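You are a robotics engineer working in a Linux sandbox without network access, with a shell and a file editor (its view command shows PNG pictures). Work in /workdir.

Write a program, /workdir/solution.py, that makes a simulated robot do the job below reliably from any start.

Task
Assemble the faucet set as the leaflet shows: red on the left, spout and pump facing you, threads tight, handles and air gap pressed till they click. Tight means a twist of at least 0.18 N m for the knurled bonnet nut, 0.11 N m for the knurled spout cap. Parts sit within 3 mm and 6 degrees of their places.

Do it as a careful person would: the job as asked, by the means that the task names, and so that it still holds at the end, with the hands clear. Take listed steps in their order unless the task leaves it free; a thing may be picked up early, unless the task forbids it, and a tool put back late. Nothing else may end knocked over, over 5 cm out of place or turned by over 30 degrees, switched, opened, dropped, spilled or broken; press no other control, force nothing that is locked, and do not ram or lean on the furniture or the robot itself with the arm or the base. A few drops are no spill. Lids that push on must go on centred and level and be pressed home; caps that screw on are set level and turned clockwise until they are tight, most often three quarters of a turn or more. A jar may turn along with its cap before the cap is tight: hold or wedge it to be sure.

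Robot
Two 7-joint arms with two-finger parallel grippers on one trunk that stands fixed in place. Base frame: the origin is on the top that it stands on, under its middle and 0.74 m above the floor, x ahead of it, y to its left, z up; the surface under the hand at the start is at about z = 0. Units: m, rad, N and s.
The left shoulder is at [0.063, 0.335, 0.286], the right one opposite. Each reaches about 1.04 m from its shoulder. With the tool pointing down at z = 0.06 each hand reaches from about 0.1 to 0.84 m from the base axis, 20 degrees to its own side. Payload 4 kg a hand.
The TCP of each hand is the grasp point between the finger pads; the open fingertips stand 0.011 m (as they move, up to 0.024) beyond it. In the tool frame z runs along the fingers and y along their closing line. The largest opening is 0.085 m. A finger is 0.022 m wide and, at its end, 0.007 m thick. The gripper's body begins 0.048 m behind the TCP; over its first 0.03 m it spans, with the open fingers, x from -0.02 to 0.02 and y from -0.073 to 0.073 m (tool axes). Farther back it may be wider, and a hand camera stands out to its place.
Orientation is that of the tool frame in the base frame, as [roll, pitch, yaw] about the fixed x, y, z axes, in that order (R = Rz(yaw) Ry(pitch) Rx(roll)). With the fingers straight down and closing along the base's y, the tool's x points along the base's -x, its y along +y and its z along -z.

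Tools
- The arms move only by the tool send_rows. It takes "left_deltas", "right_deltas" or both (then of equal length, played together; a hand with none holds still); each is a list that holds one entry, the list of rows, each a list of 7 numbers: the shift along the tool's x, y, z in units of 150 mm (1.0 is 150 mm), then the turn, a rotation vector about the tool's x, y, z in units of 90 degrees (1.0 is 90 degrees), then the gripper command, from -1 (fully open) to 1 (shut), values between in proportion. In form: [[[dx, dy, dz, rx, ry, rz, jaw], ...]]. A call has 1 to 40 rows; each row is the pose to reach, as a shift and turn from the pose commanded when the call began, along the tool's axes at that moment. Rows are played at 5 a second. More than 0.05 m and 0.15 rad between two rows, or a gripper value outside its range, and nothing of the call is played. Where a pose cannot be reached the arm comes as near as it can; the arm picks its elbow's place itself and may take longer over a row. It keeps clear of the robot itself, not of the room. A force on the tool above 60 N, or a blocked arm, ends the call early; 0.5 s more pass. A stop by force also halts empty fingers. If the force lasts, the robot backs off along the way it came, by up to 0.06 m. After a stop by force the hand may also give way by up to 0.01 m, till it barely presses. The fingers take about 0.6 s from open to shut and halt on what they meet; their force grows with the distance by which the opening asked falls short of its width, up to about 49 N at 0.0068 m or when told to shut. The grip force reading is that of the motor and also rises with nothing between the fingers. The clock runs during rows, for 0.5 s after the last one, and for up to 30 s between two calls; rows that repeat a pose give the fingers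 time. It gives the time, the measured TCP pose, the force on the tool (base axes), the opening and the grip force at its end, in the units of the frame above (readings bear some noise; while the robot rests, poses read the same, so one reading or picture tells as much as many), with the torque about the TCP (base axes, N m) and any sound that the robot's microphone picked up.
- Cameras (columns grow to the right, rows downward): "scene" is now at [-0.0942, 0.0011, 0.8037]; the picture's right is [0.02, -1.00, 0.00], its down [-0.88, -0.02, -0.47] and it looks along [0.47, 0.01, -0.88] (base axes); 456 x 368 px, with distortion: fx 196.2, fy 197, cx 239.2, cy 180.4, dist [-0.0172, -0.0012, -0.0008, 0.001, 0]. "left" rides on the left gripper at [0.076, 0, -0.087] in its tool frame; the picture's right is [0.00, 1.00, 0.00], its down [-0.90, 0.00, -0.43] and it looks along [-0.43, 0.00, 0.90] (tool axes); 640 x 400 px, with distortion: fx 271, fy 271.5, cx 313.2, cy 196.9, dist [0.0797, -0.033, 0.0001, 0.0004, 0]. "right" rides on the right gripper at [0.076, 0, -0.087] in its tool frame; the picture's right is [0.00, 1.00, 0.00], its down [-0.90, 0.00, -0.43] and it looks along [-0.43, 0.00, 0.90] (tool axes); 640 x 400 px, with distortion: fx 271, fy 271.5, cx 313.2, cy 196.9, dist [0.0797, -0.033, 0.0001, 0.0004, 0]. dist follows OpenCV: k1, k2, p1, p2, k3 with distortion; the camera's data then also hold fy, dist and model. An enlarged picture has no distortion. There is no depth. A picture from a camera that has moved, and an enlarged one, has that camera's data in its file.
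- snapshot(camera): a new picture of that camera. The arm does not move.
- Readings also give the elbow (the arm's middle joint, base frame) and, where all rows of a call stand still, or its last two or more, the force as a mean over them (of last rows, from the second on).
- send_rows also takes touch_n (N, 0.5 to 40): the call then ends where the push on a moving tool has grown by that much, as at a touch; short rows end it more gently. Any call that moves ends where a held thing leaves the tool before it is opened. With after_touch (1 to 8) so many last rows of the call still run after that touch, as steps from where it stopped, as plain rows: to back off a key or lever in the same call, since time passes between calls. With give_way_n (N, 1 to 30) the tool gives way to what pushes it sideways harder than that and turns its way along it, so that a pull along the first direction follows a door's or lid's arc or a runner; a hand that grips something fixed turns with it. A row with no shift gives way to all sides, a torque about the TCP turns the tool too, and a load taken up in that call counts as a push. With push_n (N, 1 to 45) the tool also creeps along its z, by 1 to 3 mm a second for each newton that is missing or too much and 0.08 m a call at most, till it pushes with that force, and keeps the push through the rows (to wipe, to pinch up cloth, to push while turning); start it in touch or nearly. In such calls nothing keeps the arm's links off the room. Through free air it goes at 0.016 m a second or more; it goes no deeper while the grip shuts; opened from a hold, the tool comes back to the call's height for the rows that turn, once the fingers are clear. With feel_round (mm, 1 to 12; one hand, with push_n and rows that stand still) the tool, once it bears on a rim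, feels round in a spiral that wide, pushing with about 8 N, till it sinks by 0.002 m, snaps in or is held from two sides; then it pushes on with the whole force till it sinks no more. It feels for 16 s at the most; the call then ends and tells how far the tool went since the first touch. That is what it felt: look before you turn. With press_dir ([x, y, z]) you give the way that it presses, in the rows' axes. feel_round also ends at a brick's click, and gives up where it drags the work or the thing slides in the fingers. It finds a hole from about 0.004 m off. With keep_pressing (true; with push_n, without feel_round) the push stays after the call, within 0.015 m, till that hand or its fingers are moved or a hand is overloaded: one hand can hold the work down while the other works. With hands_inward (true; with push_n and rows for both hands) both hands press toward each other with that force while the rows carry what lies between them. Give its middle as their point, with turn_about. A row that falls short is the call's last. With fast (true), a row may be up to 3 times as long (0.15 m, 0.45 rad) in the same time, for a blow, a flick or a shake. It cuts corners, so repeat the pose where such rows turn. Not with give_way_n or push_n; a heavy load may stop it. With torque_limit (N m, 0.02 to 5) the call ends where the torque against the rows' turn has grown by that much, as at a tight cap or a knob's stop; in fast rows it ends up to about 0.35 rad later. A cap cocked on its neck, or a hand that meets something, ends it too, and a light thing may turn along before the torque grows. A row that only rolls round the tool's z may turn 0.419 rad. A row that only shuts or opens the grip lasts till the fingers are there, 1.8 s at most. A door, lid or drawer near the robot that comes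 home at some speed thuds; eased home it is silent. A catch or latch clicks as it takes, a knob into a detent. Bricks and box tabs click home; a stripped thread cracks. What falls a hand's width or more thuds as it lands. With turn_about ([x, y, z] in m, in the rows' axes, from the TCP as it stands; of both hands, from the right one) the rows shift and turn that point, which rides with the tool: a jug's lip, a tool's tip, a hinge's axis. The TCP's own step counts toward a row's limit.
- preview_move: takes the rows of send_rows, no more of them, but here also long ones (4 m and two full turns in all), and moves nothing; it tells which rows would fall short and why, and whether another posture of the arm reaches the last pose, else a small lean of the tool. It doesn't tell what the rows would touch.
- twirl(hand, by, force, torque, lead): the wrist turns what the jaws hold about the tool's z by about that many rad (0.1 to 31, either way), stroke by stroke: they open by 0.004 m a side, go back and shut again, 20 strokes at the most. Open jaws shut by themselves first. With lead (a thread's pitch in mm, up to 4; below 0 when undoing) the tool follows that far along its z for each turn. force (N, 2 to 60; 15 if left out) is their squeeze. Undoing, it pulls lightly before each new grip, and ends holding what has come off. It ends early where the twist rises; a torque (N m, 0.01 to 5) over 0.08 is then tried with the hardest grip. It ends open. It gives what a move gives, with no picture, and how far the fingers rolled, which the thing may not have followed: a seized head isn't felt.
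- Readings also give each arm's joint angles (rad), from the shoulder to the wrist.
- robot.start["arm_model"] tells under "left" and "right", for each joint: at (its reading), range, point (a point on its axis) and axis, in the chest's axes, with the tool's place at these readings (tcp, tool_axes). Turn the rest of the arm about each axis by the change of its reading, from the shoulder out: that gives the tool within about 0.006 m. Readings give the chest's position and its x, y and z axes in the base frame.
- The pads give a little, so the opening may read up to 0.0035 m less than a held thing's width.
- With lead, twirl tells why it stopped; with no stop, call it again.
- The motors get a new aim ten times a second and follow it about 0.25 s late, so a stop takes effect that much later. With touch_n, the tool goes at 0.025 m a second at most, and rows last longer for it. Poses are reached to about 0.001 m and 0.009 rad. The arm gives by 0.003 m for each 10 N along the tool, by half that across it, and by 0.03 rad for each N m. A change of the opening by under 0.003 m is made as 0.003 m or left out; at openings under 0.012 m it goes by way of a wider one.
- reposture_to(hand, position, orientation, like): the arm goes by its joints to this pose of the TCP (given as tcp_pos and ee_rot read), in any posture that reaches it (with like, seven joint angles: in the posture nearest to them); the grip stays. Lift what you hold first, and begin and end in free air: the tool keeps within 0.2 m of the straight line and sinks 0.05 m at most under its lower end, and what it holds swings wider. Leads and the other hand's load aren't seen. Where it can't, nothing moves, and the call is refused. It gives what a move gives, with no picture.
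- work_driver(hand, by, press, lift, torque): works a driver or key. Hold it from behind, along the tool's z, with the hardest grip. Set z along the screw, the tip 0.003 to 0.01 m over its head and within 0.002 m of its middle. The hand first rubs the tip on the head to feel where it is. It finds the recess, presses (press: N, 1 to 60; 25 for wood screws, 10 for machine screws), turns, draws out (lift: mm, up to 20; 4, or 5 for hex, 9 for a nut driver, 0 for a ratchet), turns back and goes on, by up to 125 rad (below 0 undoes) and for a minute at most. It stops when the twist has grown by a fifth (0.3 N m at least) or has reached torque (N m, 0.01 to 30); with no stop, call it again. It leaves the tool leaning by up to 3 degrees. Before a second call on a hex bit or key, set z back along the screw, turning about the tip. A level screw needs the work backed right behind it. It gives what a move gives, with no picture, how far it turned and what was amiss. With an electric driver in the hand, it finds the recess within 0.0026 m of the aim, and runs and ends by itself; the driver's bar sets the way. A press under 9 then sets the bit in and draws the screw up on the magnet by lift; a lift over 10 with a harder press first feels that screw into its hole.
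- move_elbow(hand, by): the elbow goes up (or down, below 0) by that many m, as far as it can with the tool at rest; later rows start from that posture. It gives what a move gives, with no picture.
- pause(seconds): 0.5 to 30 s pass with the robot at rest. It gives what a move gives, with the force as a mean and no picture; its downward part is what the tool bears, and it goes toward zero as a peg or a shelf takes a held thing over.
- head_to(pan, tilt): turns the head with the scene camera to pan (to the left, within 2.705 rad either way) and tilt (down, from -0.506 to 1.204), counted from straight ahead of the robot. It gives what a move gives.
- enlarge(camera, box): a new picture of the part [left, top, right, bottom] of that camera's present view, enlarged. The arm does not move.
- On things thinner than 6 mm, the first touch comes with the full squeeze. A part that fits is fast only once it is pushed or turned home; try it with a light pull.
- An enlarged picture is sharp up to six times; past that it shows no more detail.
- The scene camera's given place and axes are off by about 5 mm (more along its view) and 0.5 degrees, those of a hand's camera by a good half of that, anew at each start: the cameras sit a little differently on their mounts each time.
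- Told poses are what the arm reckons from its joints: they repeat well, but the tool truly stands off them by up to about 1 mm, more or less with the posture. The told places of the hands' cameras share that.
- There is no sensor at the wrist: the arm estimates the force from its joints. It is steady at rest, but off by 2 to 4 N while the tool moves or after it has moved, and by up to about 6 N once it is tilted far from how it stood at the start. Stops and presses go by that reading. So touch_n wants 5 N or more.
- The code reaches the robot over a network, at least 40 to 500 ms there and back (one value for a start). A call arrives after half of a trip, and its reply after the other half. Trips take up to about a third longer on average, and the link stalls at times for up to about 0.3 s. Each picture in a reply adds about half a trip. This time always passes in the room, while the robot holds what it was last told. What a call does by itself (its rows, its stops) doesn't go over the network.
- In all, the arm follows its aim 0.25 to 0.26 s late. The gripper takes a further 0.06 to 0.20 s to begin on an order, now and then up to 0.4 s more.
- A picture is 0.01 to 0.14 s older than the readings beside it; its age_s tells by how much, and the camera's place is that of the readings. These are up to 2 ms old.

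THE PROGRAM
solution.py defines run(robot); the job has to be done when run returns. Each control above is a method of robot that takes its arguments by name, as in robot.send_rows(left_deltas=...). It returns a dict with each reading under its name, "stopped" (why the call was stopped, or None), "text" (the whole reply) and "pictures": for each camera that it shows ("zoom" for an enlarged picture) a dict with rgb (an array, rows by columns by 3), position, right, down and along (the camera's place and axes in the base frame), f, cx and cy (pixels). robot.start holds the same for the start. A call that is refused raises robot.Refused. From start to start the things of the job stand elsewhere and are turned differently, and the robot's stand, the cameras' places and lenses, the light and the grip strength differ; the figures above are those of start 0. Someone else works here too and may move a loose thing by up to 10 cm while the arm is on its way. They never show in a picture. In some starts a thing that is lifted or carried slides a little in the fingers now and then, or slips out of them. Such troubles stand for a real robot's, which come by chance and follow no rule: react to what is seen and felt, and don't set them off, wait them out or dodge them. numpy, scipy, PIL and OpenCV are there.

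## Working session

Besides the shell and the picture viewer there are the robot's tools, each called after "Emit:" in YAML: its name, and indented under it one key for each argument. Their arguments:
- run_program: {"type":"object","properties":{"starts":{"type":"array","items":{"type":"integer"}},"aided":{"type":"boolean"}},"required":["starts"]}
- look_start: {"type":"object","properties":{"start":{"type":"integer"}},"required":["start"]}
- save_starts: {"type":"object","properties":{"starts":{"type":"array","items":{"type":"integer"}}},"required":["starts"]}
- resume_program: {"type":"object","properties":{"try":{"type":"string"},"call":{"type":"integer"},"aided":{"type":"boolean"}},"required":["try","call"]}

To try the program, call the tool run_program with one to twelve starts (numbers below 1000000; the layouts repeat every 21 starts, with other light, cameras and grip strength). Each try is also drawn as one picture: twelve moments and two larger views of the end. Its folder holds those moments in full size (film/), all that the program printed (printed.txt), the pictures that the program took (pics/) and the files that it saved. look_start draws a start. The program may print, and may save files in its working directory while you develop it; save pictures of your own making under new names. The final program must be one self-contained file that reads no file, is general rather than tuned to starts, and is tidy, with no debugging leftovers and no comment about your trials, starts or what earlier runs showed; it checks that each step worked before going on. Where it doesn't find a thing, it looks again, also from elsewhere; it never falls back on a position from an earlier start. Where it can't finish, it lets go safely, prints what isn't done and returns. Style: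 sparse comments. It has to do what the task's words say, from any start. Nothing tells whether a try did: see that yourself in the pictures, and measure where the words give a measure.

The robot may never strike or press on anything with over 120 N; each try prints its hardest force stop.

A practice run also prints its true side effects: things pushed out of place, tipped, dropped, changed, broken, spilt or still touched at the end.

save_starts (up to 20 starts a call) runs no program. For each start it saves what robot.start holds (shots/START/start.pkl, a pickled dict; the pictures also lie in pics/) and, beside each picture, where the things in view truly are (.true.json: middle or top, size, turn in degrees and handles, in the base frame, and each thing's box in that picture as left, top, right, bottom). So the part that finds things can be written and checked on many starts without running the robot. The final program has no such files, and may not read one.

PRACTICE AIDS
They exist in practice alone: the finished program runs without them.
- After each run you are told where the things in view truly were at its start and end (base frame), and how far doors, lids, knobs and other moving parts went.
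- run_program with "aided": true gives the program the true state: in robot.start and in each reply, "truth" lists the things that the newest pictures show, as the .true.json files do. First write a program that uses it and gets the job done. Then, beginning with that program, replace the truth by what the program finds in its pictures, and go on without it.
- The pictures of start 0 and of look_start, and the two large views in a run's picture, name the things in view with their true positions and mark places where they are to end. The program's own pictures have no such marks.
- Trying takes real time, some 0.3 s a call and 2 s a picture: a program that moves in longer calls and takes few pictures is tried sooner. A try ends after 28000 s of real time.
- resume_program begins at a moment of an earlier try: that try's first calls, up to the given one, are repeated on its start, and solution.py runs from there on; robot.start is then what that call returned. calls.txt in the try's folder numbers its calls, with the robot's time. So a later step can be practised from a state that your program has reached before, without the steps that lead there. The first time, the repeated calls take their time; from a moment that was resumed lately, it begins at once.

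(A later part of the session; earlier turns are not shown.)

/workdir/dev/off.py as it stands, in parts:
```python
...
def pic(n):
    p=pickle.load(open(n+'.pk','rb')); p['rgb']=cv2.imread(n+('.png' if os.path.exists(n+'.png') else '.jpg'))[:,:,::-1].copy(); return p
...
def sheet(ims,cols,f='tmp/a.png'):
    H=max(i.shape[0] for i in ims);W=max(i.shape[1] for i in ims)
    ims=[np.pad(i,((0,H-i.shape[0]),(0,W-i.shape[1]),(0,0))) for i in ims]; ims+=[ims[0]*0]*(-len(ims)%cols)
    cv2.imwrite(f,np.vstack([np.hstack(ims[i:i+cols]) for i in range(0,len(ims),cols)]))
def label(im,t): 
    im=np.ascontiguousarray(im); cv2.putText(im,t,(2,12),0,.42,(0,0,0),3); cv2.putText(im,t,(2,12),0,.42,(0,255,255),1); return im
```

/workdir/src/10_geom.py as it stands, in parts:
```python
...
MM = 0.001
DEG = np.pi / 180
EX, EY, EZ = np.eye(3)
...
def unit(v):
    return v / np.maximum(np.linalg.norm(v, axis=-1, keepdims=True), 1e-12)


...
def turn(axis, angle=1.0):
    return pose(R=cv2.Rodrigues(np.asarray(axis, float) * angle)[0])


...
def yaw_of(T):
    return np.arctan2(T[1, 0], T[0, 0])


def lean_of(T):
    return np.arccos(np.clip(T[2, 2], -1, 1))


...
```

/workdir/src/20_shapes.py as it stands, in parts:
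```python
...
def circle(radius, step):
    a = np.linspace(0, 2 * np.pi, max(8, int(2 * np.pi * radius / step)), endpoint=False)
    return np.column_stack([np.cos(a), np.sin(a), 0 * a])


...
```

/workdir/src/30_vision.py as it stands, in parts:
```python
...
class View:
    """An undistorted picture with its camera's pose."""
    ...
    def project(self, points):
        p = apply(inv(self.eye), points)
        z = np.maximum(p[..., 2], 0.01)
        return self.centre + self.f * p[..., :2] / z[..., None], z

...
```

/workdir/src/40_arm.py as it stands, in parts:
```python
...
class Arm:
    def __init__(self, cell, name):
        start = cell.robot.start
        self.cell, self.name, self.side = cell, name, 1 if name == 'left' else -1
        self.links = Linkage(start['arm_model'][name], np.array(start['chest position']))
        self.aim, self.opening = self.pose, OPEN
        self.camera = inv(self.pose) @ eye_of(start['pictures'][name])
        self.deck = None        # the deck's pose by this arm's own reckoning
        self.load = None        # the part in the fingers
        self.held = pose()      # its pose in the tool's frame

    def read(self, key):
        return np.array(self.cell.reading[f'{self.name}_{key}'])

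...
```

Emit:
run_program:
  starts: [1,4,0]
  aided: true

```text
start 1: the program ran to its end; ended at 610 s after 213 calls; force stops 0; side effects: none; picture: runs/010_start1/film.png
truly, at the start (base frame, m): hot cartridge middle [0.414, 0.336, 0.032], turned -65.0 degrees; cold cartridge middle [0.268, -0.172, 0.032], turned -87.0 degrees; deck plate middle [0.157, 0.154, 0.01], turned -103.0 degrees; swivel spout middle [0.436, -0.385, 0.056], turned -90.0 degrees; soap pump collar middle [0.584, 0.285, 0.018], turned -73.0 degrees; soap pump middle [0.47, 0.385, 0.058], turned -90.0 degrees; knurled bonnet nut middle [0.239, 0.414, 0.009], turned 8.0 degrees; hot faucet handle middle [0.504, 0.2, 0.034], turned 112.0 degrees; knurled bonnet nut middle [0.196, -0.319, 0.009], turned 86.0 degrees; cold faucet handle middle [0.468, -0.067, 0.034], turned 132.0 degrees; knurled spout cap middle [0.326, -0.494, 0.012], turned 78.0 degrees; air gap cap middle [0.57, 0.409, 0.009], turned 177.0 degrees; air gap cover middle [0.405, -0.305, 0.023], turned -61.0 degrees
truly, at the end (base frame, m): hot cartridge middle [0.414, 0.336, 0.032], turned -65.0 degrees; cold cartridge middle [0.268, -0.172, 0.032], turned -87.0 degrees; deck plate middle [0.157, 0.154, 0.01], turned -103.0 degrees; swivel spout middle [0.436, -0.385, 0.056], turned -90.0 degrees; soap pump collar middle [0.584, 0.285, 0.018], turned -73.0 degrees; soap pump middle [0.47, 0.385, 0.058], turned -90.0 degrees; knurled bonnet nut middle [0.239, 0.414, 0.009], turned 8.0 degrees; hot faucet handle middle [0.504, 0.2, 0.034], turned 112.0 degrees; knurled bonnet nut middle [0.196, -0.319, 0.009], turned 86.0 degrees; cold faucet handle middle [0.468, -0.067, 0.034],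 turned 132.0 degrees; knurled spout cap middle [0.326, -0.494, 0.012], turned 78.0 degrees; air gap cap middle [0.57, 0.409, 0.009], turned 177.0 degrees; air gap cover middle [0.405, -0.305, 0.023], turned -61.0 degrees; cabinet screw box middle [0.52, -0.56, 0.038], turned -6.0 degrees; silicone tube middle [0.72, -0.58, 0.145], turned -90.0 degrees
real 640.7139902114868

start 4: the program ran to its end; ended at 557 s after 221 calls; force stops 0; side effects: none; picture: runs/010_start4/film.png
truly, at the start (base frame, m): hot cartridge middle [0.418, 0.287, 0.032], turned 19.0 degrees; cold cartridge middle [0.156, -0.345, 0.032], turned 144.0 degrees; deck plate middle [0.226, -0.014, 0.01], turned -77.0 degrees; swivel spout middle [0.436, -0.385, 0.056], turned -90.0 degrees; soap pump collar middle [0.176, 0.248, 0.018], turned 154.0 degrees; soap pump middle [0.47, 0.385, 0.058], turned -90.0 degrees; knurled bonnet nut middle [0.174, 0.165, 0.009], turned 0.0 degrees; hot faucet handle middle [0.504, 0.148, 0.034], turned -13.0 degrees; knurled bonnet nut middle [0.082, -0.133, 0.009], turned 42.0 degrees; cold faucet handle middle [0.485, -0.278, 0.034], turned -19.0 degrees; knurled spout cap middle [0.468, -0.467, 0.012], turned -160.0 degrees; air gap cap middle [0.232, 0.323, 0.009], turned -75.0 degrees; air gap cover middle [0.205, -0.522, 0.023], turned -53.0 degrees; leaflet middle [0.659, -0.066, 0.133], turned -91.0 degrees
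truly, at the end (base frame, m): hot cartridge middle [0.418, 0.287, 0.032], turned 19.0 degrees; cold cartridge middle [0.156, -0.345, 0.032], turned 144.0 degrees; deck plate middle [0.226, -0.014, 0.01], turned -77.0 degrees; swivel spout middle [0.436, -0.385, 0.056], turned -90.0 degrees; soap pump collar middle [0.176, 0.248, 0.018], turned 154.0 degrees; soap pump middle [0.47, 0.385, 0.058], turned -90.0 degrees; knurled bonnet nut middle [0.174, 0.165, 0.009], turned 0.0 degrees; hot faucet handle middle [0.504, 0.148, 0.034], turned -13.0 degrees; knurled bonnet nut middle [0.082, -0.133, 0.009], turned 42.0 degrees; cold faucet handle middle [0.485, -0.278, 0.034], turned -19.0 degrees; knurled spout cap middle [0.468, -0.467, 0.012], turned -160.0 degrees; air gap cap middle [0.232, 0.323, 0.009], turned -75.0 degrees; air gap cover middle [0.205, -0.522, 0.023], turned -53.0 degrees; cabinet screw box middle [0.52, -0.56, 0.038], turned -6.0 degrees
real 595.0841693878174

start 0: the program ran to its end; ended at 429 s after 163 calls; force stops 0; side effects: none; picture: runs/010_start0/film.png
truly, at the start (base frame, m): hot cartridge middle [0.541, 0.514, 0.032], turned 137.0 degrees; cold cartridge middle [0.184, -0.298, 0.032], turned -27.0 degrees; deck plate middle [0.13, -0.099, 0.01], turned -82.0 degrees; swivel spout middle [0.436, -0.335, 0.056], turned -90.0 degrees; soap pump collar middle [0.145, 0.205, 0.018], turned -131.0 degrees; soap pump middle [0.494, 0.234, 0.009], turned -170.0 degrees; knurled bonnet nut middle [0.257, 0.38, 0.009], turned -17.0 degrees; hot faucet handle middle [0.461, 0.232, 0.034], turned 53.0 degrees; knurled bonnet nut middle [0.477, -0.119, 0.009], turned -177.0 degrees; cold faucet handle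 middle [0.602, -0.223, 0.034], turned -175.0 degrees; knurled spout cap middle [0.629, -0.384, 0.012], turned 103.0 degrees; air gap cap middle [0.209, 0.309, 0.009], turned -9.0 degrees; air gap cover middle [0.336, -0.498, 0.023], turned 6.0 degrees
truly, at the end (base frame, m): hot cartridge middle [0.541, 0.514, 0.032], turned 137.0 degrees; cold cartridge middle [0.184, -0.298, 0.032], turned -27.0 degrees; deck plate middle [0.13, -0.099, 0.01], turned -82.0 degrees; swivel spout middle [0.436, -0.335, 0.056], turned -90.0 degrees; soap pump collar middle [0.145, 0.205, 0.018], turned -131.0 degrees; soap pump middle [0.494, 0.234, 0.009], turned -170.0 degrees; knurled bonnet nut middle [0.257, 0.38, 0.009], turned -17.0 degrees; hot faucet handle middle [0.461, 0.232, 0.034], turned 53.0 degrees; knurled bonnet nut middle [0.477, -0.119, 0.009], turned -177.0 degrees; cold faucet handle middle [0.602, -0.223, 0.034], turned -175.0 degrees; knurled spout cap middle [0.629, -0.384, 0.012], turned 103.0 degrees; air gap cap middle [0.209, 0.309, 0.009], turned -9.0 degrees; air gap cover middle [0.336, -0.498, 0.023], turned 6.0 degrees; cabinet screw box middle [0.52, -0.51, 0.038], turned -6.0 degrees
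real 457.5477979183197
```

```bash
cd /workdir && grep -h -E "calibrate|no view|fail" runs/010_start*/log.txt | cut -c1-200; ls runs/010_start1/b_*.png | xargs -n1 basename | tr '\n' ' '; cat > dev/rect.py <<'E'
exec(open('/workdir/dev/off.py').read())
def rect(n, O, xr, zr, k=10, u=None, gamma=0.8, grid=5):
    p=pic(n); v=View(p,p['eye'],p['wood']); O=np.array(O,float)
    if u is None:
        d=unit((O-v.eye[:3,3])*[1,1,0]); u=np.cross(d,EZ)
    xs=np.arange(xr[0],xr[1],1/k); zs=np.arange(zr[1],zr[0],-1/k)
    P=O+xs[None,:,None]*MM*u+zs[:,None,None]*MM*EZ
    im=cv2.remap(p['rgb'][:,:,::-1].copy(),v.project(P)[0].astype(np.float32),None,cv2.INTER_CUBIC)
    im=(255*(im/255.)**gamma).astype(np.uint8)
    for x in range(int(np.ceil(xr[0]/grid))*grid,int(xr[1]),grid):
        for z in range(int(np.ceil(zr[0]/grid))*grid,int(zr[1]),grid):
            cv2.circle(im,(int(round((x-xr[0])*k)),int(round((zr[1]-z)*k))),1,(255,0,255) if x and (x%10 or z%10) else (0,0,255),-1)
    for x in range(int(np.ceil(xr[0]/10))*10,int(xr[1]),10): cv2.putText(im,str(x),(int((x-xr[0])*k)-8,im.shape[0]-3),0,.35,(0,255,255),1)
    for z in range(int(np.ceil(zr[0]/10))*10,int(zr[1]),10): cv2.putText(im,str(z),(0,int((zr[1]-z)*k)+4),0,.35,(0,255,255),1)
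    return label(im,os.path.basename(n)[2:]+' eye z%.0f d%.0f'%((v.eye[2,3]-O[2])/MM,np.linalg.norm((v.eye[:3,3]-O)[:2])/MM))
E
cat > tmp/s2.py <<'E'
exec(open('dev/rect.py').read())
d='runs/010_start1/b_'
O=lambda y:(0.365,y*MM,0)
sheet([rect(d+'socketL0',O(100),(-27,27),(78,124)),rect(d+'socketR0',O(-100),(-27,27),(78,124)),rect(d+'gap0',O(-178),(-27,27),(78,124)),
 rect(d+'post0_t0',O(0),(-27,27),(138,184)),rect(d+'post0_t1',O(0),(-27,27),(112,158)),rect(d+'post0_t2',O(0),(-27,27),(80,126))],3)
E
OMP_NUM_THREADS=1 python3 tmp/s2.py
```

```text
19 t66 calibrate left [362.5  50.4  -0.1] -0.95 mount [-1.4 -1.   2.4] [ 1.3 -1.1  0.4] like 0.59 0.77 0.50
46 t133 calibrate right [366.1  48.9  -0. ] -0.35 mount [ 2.  -1.2 -1.2] [ 2.2 -0.4 -0.2] like 0.71 0.91 0.68
no view hot cartridge
no view hot handle
no view hot handle top
no view soap pump lying
no view deck plate
fail deck plate Refused('it found no way there; nothing moved')
no view cold bonnet nut
no view cold handle top
no view spout
no view spout cap
no view air gap cover top
19 t72 calibrate left [366.9   1.4  -0.2] 0.14 mount [ 0.3 -1.   1.3] [-1.5  1.1  0.8] like 0.66 0.80 0.50
46 t146 calibrate right [364.4   1.5   0. ] -0.32 mount [ 0.5 -0.5 -0.5] [-0.  -0.9 -1.1] like 0.77 0.92 0.68
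no view gap0
no view air gap cap
no view soap pump
no view soap pump top
no view hot handle
no view hot handle top
fail deck plate Refused('it found no way there; nothing moved')
no view cold handle
no view cold handle top
no view air gap cover
no view air gap cover top
no view spout
18 t61 calibrate left [363.6   0.   -0.2] 0.13 mount [ 0.3 -0.3 -0.6] [-2.   0.7  0.8] like 0.71 0.85 0.48
45 t128 calibrate right [365.7  -0.4  -0.2] 0.02 mount [-0.6  0.2  0.6] [ 0.7 -0.8 -0.3] like 0.50 0.91 0.67
no view gap0
no view soap pump
no view soap pump top
no view hot cartridge
fail hot bonnet nut Refused('it found no way there; nothing moved')
no view hot handle top
no view deck plate
fail cold bonnet nut Refused('it found no way there; nothing moved')
no view cold handle
no view cold handle top
no view cold cartridge top
no view spout
no view air gap cover top
b_air_gap_cap_top.png b_cold_bonnet_nut.png b_cold_bonnet_nut_top.png b_cold_cartridge.png b_cold_cartridge_t0.png b_cold_cartridge_t1.png b_cold_cartridge_top.png b_deck_plate_top.png b_fingers_left_10.png b_fingers_left_35.png b_fingers_left_60.png b_fingers_left_85.png b_fingers_right_10.png b_fingers_right_35.png b_fingers_right_60.png b_fingers_right_85.png b_gap1.png b_hot_bonnet_nut.png b_hot_bonnet_nut_top.png b_hot_cartridge.png b_hot_cartridge_t0.png b_hot_cartridge_t1.png b_hot_cartridge_top.png b_post0.png b_post0_t0.png b_post0_t1.png b_post0_t2.png b_post1.png b_post1_t0.png b_post1_t1.png b_post1_t2.png b_pump_collar.png b_pump_collar_top.png b_soap_pump.png b_soap_pump_t0.png b_soap_pump_t1.png b_soap_pump_t2.png b_soap_pump_t3.png b_socketL0.png b_socketL1.png b_socketR0.png b_socketR1.png b_spout.png b_spout_cap.png b_spout_cap_top.png b_spout_t0.png b_spout_t1.png b_spout_t2.png b_spout_t3.png b_spout_t4.png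 b_spout_t5.png b_spout_t6.png b_spout_t7.png b_spout_top.png Traceback (most recent call last):
  File "/workdir/tmp/s2.py", line 4, in <module>
    sheet([rect(d+'socketL0',O(100),(-27,27),(78,124)),rect(d+'socketR0',O(-100),(-27,27),(78,124)),rect(d+'gap0',O(-178),(-27,27),(78,124)),
                                                                                                    ~~~~^^^^^^^^^^^^^^^^^^^^^^^^^^^^^^^^^^^^
  File "<string>", line 3, in rect
  File "<string>", line 6, in pic
FileNotFoundError: [Errno 2] No such file or directory: 'runs/010_start1/b_gap0.pk'
```

View /workdir/tmp/a.png

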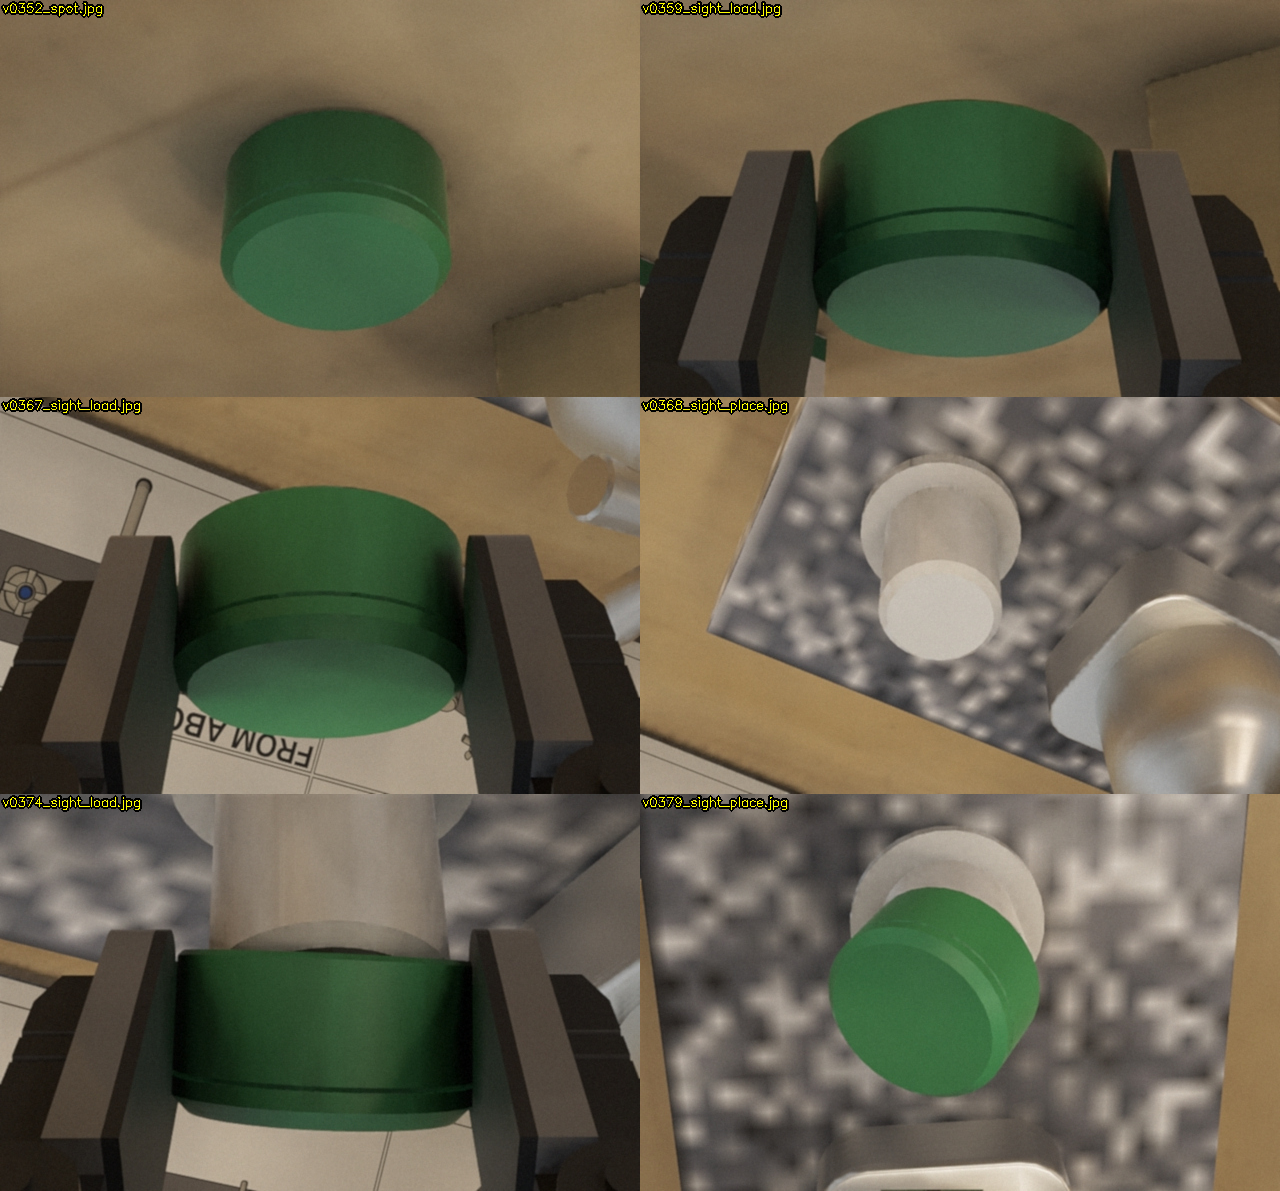

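```bash
cd /workdir && ls runs/010_start4/b_*.png runs/010_start0/b_*.png | sed 's/runs.010_start//; s/.png//; s/b_//' | grep -v fingers | tr '\n' ' '; sed -i "s/gap0/gap1/" tmp/s2.py; OMP_NUM_THREADS=1 python3 tmp/s2.py && echo fine
```

```text
0/air_gap_cap 0/air_gap_cap_top 0/air_gap_cover 0/air_gap_cover_t0 0/air_gap_cover_t1 0/cold_bonnet_nut_top 0/cold_cartridge 0/cold_cartridge_t0 0/cold_cartridge_t1 0/cold_cartridge_top 0/cold_handle 0/cold_handle_t0 0/cold_handle_t1 0/deck_plate_top 0/hot_bonnet_nut 0/hot_bonnet_nut_top 0/hot_cartridge_top 0/pump_collar 0/pump_collar_top 0/soap_pump_top 0/spout 0/spout_cap_top 0/spout_t0 0/spout_t1 0/spout_t2 0/spout_t3 0/spout_t4 0/spout_t5 0/spout_t6 0/spout_t7 0/spout_top 4/air_gap_cap 4/air_gap_cap_top 4/air_gap_cover 4/air_gap_cover_t0 4/air_gap_cover_t1 4/cold_bonnet_nut_top 4/cold_cartridge 4/cold_cartridge_t0 4/cold_cartridge_t1 4/deck_plate 4/deck_plate_t0 4/deck_plate_t1 4/deck_plate_t2 4/deck_plate_t3 4/deck_plate_t4 4/deck_plate_top 4/gap1 4/hot_bonnet_nut_top 4/hot_cartridge_top 4/hot_handle 4/hot_handle_t0 4/hot_handle_t1 4/post0 4/post0_t0 4/post0_t1 4/post0_t2 4/post1 4/post1_t0 4/post1_t1 4/post1_t2 4/pump_collar 4/pump_collar_top 4/soap_pump 4/soap_pump_t0 4/soap_pump_t1 4/soap_pump_t2 4/soap_pump_t3 4/socketL0 4/socketL1 4/socketR0 4/socketR1 4/spout 4/spout_cap 4/spout_cap_top 4/spout_t0 4/spout_t1 4/spout_t2 4/spout_t3 4/spout_t4 4/spout_t5 4/spout_t6 4/spout_t7 4/spout_top fine
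```

View /workdir/tmp/a.png

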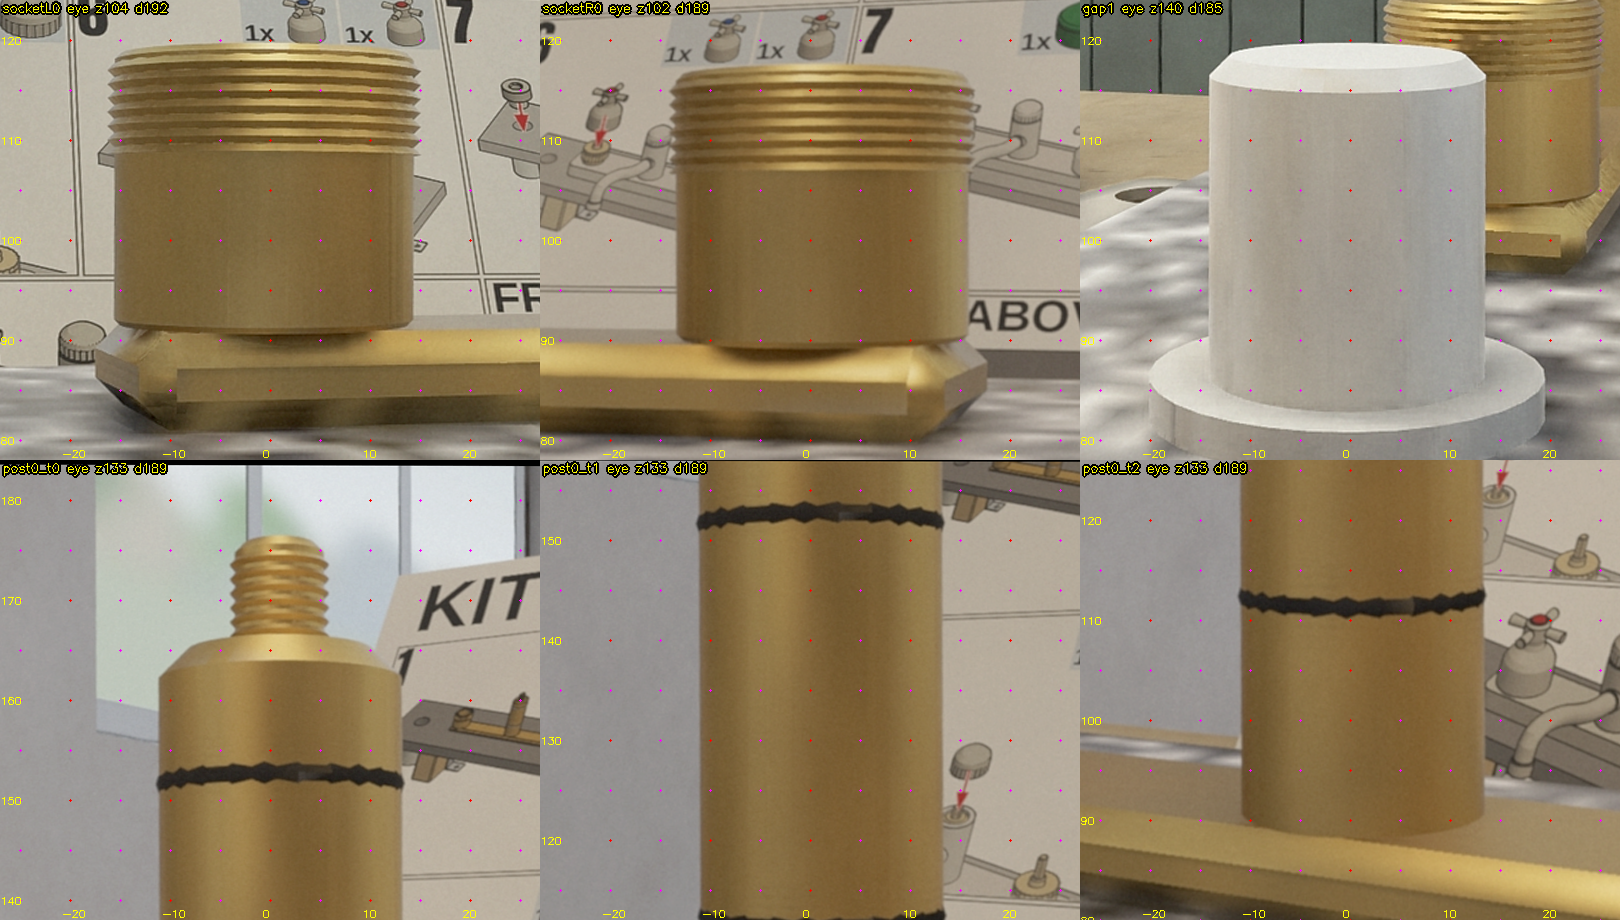

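```bash
cd /workdir && cat > tmp/s2.py <<'E'
exec(open('dev/rect.py').read())
def R(s,name,xr,zr,suf='',k=10):
    n='runs/010_start%d/b_'%s+name.replace(' ','_')+suf; T=pic(n)['parts'][name][0]
    return rect(n,T[:3,3]*[1,1,0],xr,zr,k)
X=(-26,26)
a=[R(1,'hot bonnet nut',X,(-5,26)),R(1,'spout cap',X,(-5,26)),R(4,'air gap cap',X,(-5,26))]
b=[R(1,'pump collar',X,(-5,49)),R(4,'air gap cover',X,(-5,49)),R(0,'air gap cover',X,(-5,49))]
cv2.imwrite('tmp/a.png',np.vstack([np.hstack(a),np.hstack(b)]))
a=[R(1,'hot cartridge',(-18,18),(-4,68)),R(4,'hot handle',(-31,31),(-4,68+0)),R(0,'cold handle',(-31,31),(-2,70))]
cv2.imwrite('tmp/b.png',np.hstack(a))
E
OMP_NUM_THREADS=1 python3 tmp/s2.py && echo fine
```

```text
fine
```

View /workdir/tmp/a.png

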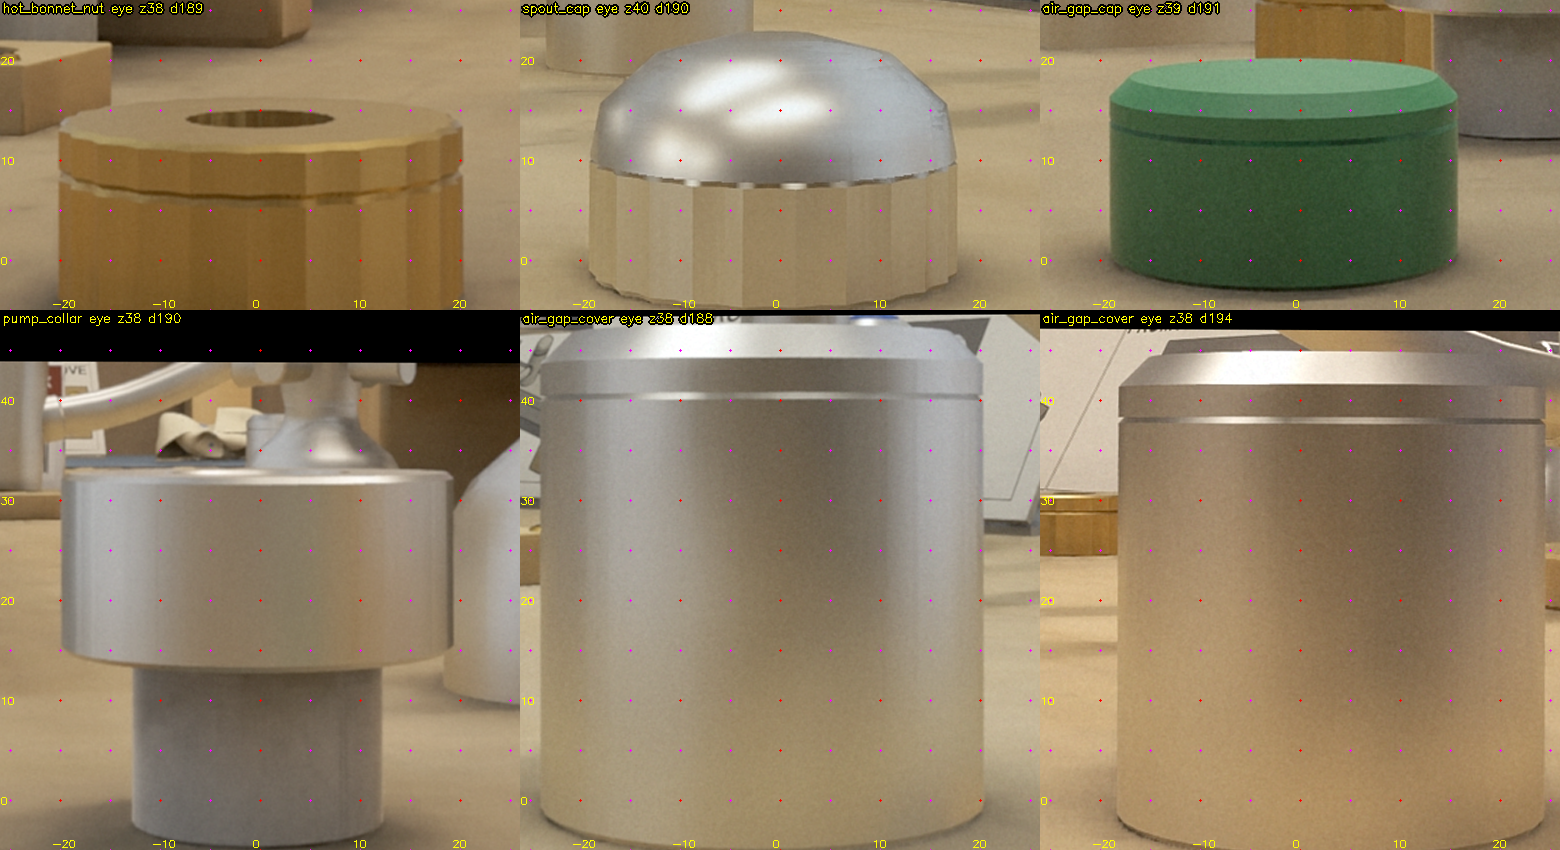

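View /workdir/tmp/b.png

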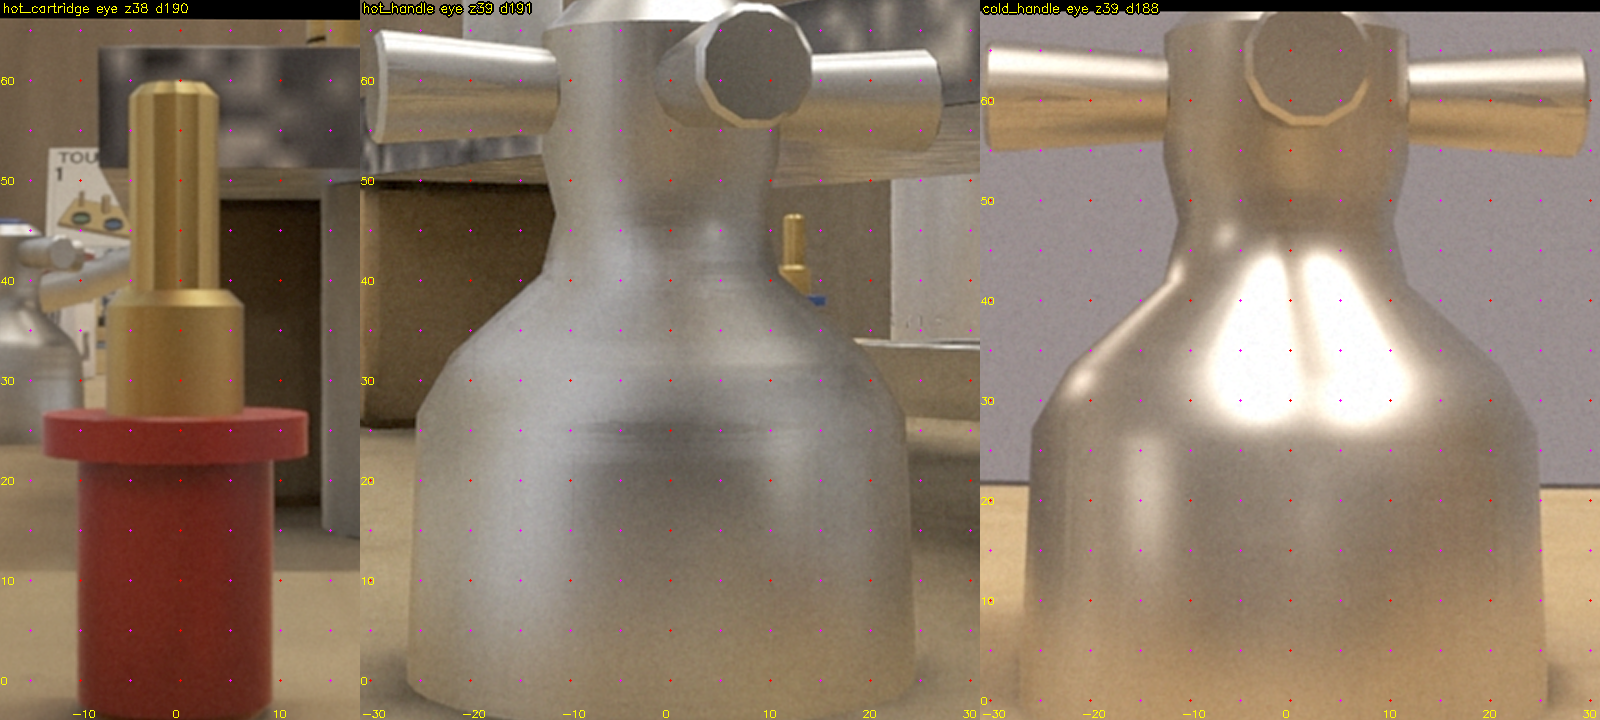

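```bash
cd /workdir && cat > tmp/s2.py <<'E'
exec(open('dev/rect.py').read())
def R(s,name,xr,zr,suf='',k=10):
    n='runs/010_start%d/b_'%s+name.replace(' ','_')+suf; p=pic(n);T=p['parts'][name][0]
    print(n,p.get('age_s'),np.array(p['position'])/MM,p['tool'][:3,3]/MM,p['f'],p['cam'],T[:3,3]/MM)
    return rect(n,T[:3,3]*[1,1,0],xr,zr,k)
a=[R(1,'hot cartridge',(-18,18),(-6,68),s,7) for s in ('','_t0','_t1')]+[R(1,'cold cartridge',(-18,18),(-6,68),s,7) for s in ('','_t0','_t1')]
cv2.imwrite('tmp/b.png',np.hstack(a))
E
OMP_NUM_THREADS=1 python3 tmp/s2.py && echo fine
```

```text
runs/010_start1/b_hot_cartridge 0.045 [413.8 526.8  39. ] [413.3 410.6  42. ] 993.0 left [414. 336.   0.]
runs/010_start1/b_hot_cartridge_t0 0.045 [413.8 527.   39.3] [413.3 410.6  42. ] 1363.0 left [414. 336.   0.]
runs/010_start1/b_hot_cartridge_t1 0.034 [413.8 527.   39.2] [413.3 410.6  42. ] 1354.1 left [414. 336.   0.]
runs/010_start1/b_cold_cartridge 0.023 [171.8  -6.6  40.3] [ 231.  -107.6   43.7] 992.2 right [ 268. -172.    0.]
runs/010_start1/b_cold_cartridge_t0 0.042 [171.8  -6.4  40.5] [ 231.  -107.6   43.7] 1363.0 right [ 268. -172.    0.]
runs/010_start1/b_cold_cartridge_t1 0.042 [171.8  -6.5  40.4] [ 231.  -107.6   43.7] 1354.1 right [ 268. -172.    0.]
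fine
```

View /workdir/tmp/b.png

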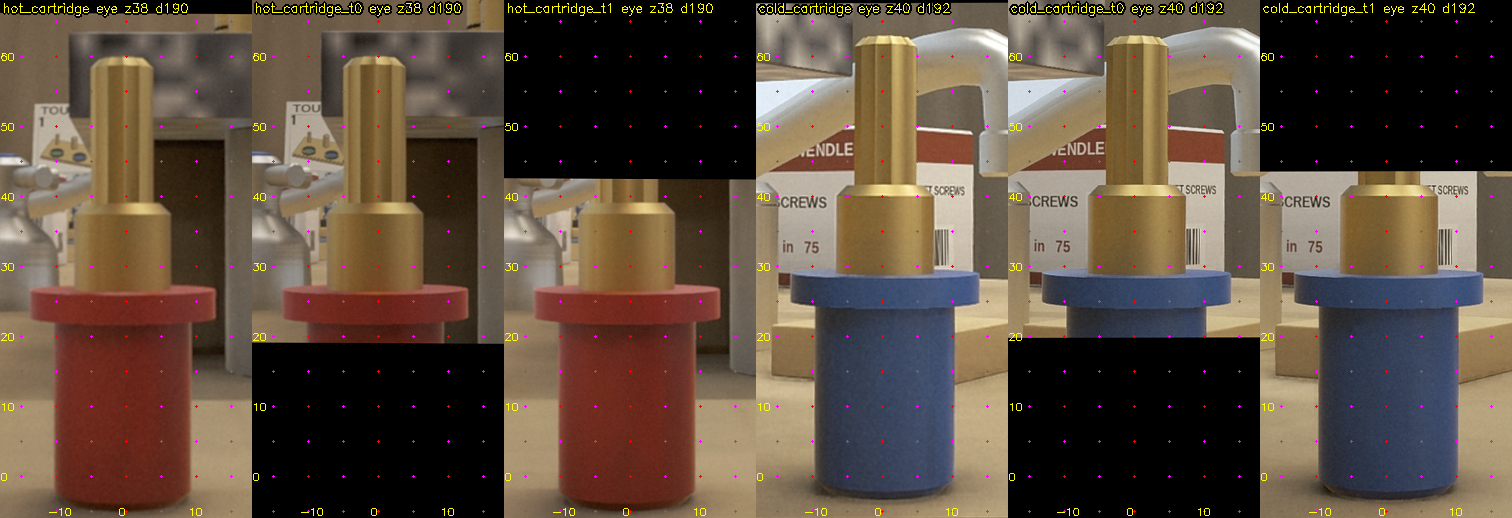

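```bash
cd /workdir && cat > tmp/s2.py <<'E'
exec(open('dev/rect.py').read())
def R(s,name,xr,zr,sufs,k=10):
    out=None
    for suf in sufs:
        n='runs/010_start%d/b_'%s+name.replace(' ','_')+suf; p=pic(n);T=p['parts'][name][0]
        im=rect(n,T[:3,3]*[1,1,0],xr,zr,k,u=turn(EZ,yaw_of(T))[:3,0])
        if out is None: out=im; print(n,p['cam'],T[:3,3]/MM,lean_of(T)/DEG)
        else:
            m=cv2.erode((im.max(2)>0).astype(np.uint8),np.ones((9,9),np.uint8))>0; m[:16]=0; out[m]=im[m]
    return out
t=lambda n:['']+['_t%d'%i for i in range(n)]
a=R(1,'spout',(-25,190),(0,115),t(8),7); b=R(4,'soap pump',(-22,85),(60,120),t(4),8);c=R(4,'deck plate',(50,135),(-8,32),t(5),7.5)
H=max(b.shape[0],c.shape[0]); low=np.hstack([np.pad(i,((0,H-i.shape[0]),(0,0),(0,0))) for i in (b,c)])
W=max(a.shape[1],low.shape[1]); cv2.imwrite('tmp/b.png',np.vstack([np.pad(i,((0,0),(0,W-i.shape[1]),(0,0))) for i in (a,low)]))
sheet([cv2.imread('runs/010_start%s.png'%n) for n in ('0/b_soap_pump_top','4/b_deck_plate_top','1/b_spout_top','1/b_pump_collar_top')],2)
E
OMP_NUM_THREADS=1 python3 tmp/s2.py && echo fine
```

```text
runs/010_start1/b_spout right [ 519.35 -385.     12.32] 3.0000000000000444
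runs/010_start4/b_soap_pump left [500.74 385.     3.5 ] 0.0
runs/010_start4/b_deck_plate left [226. -14.   0.] 1.2074182697257333e-06
fine
```

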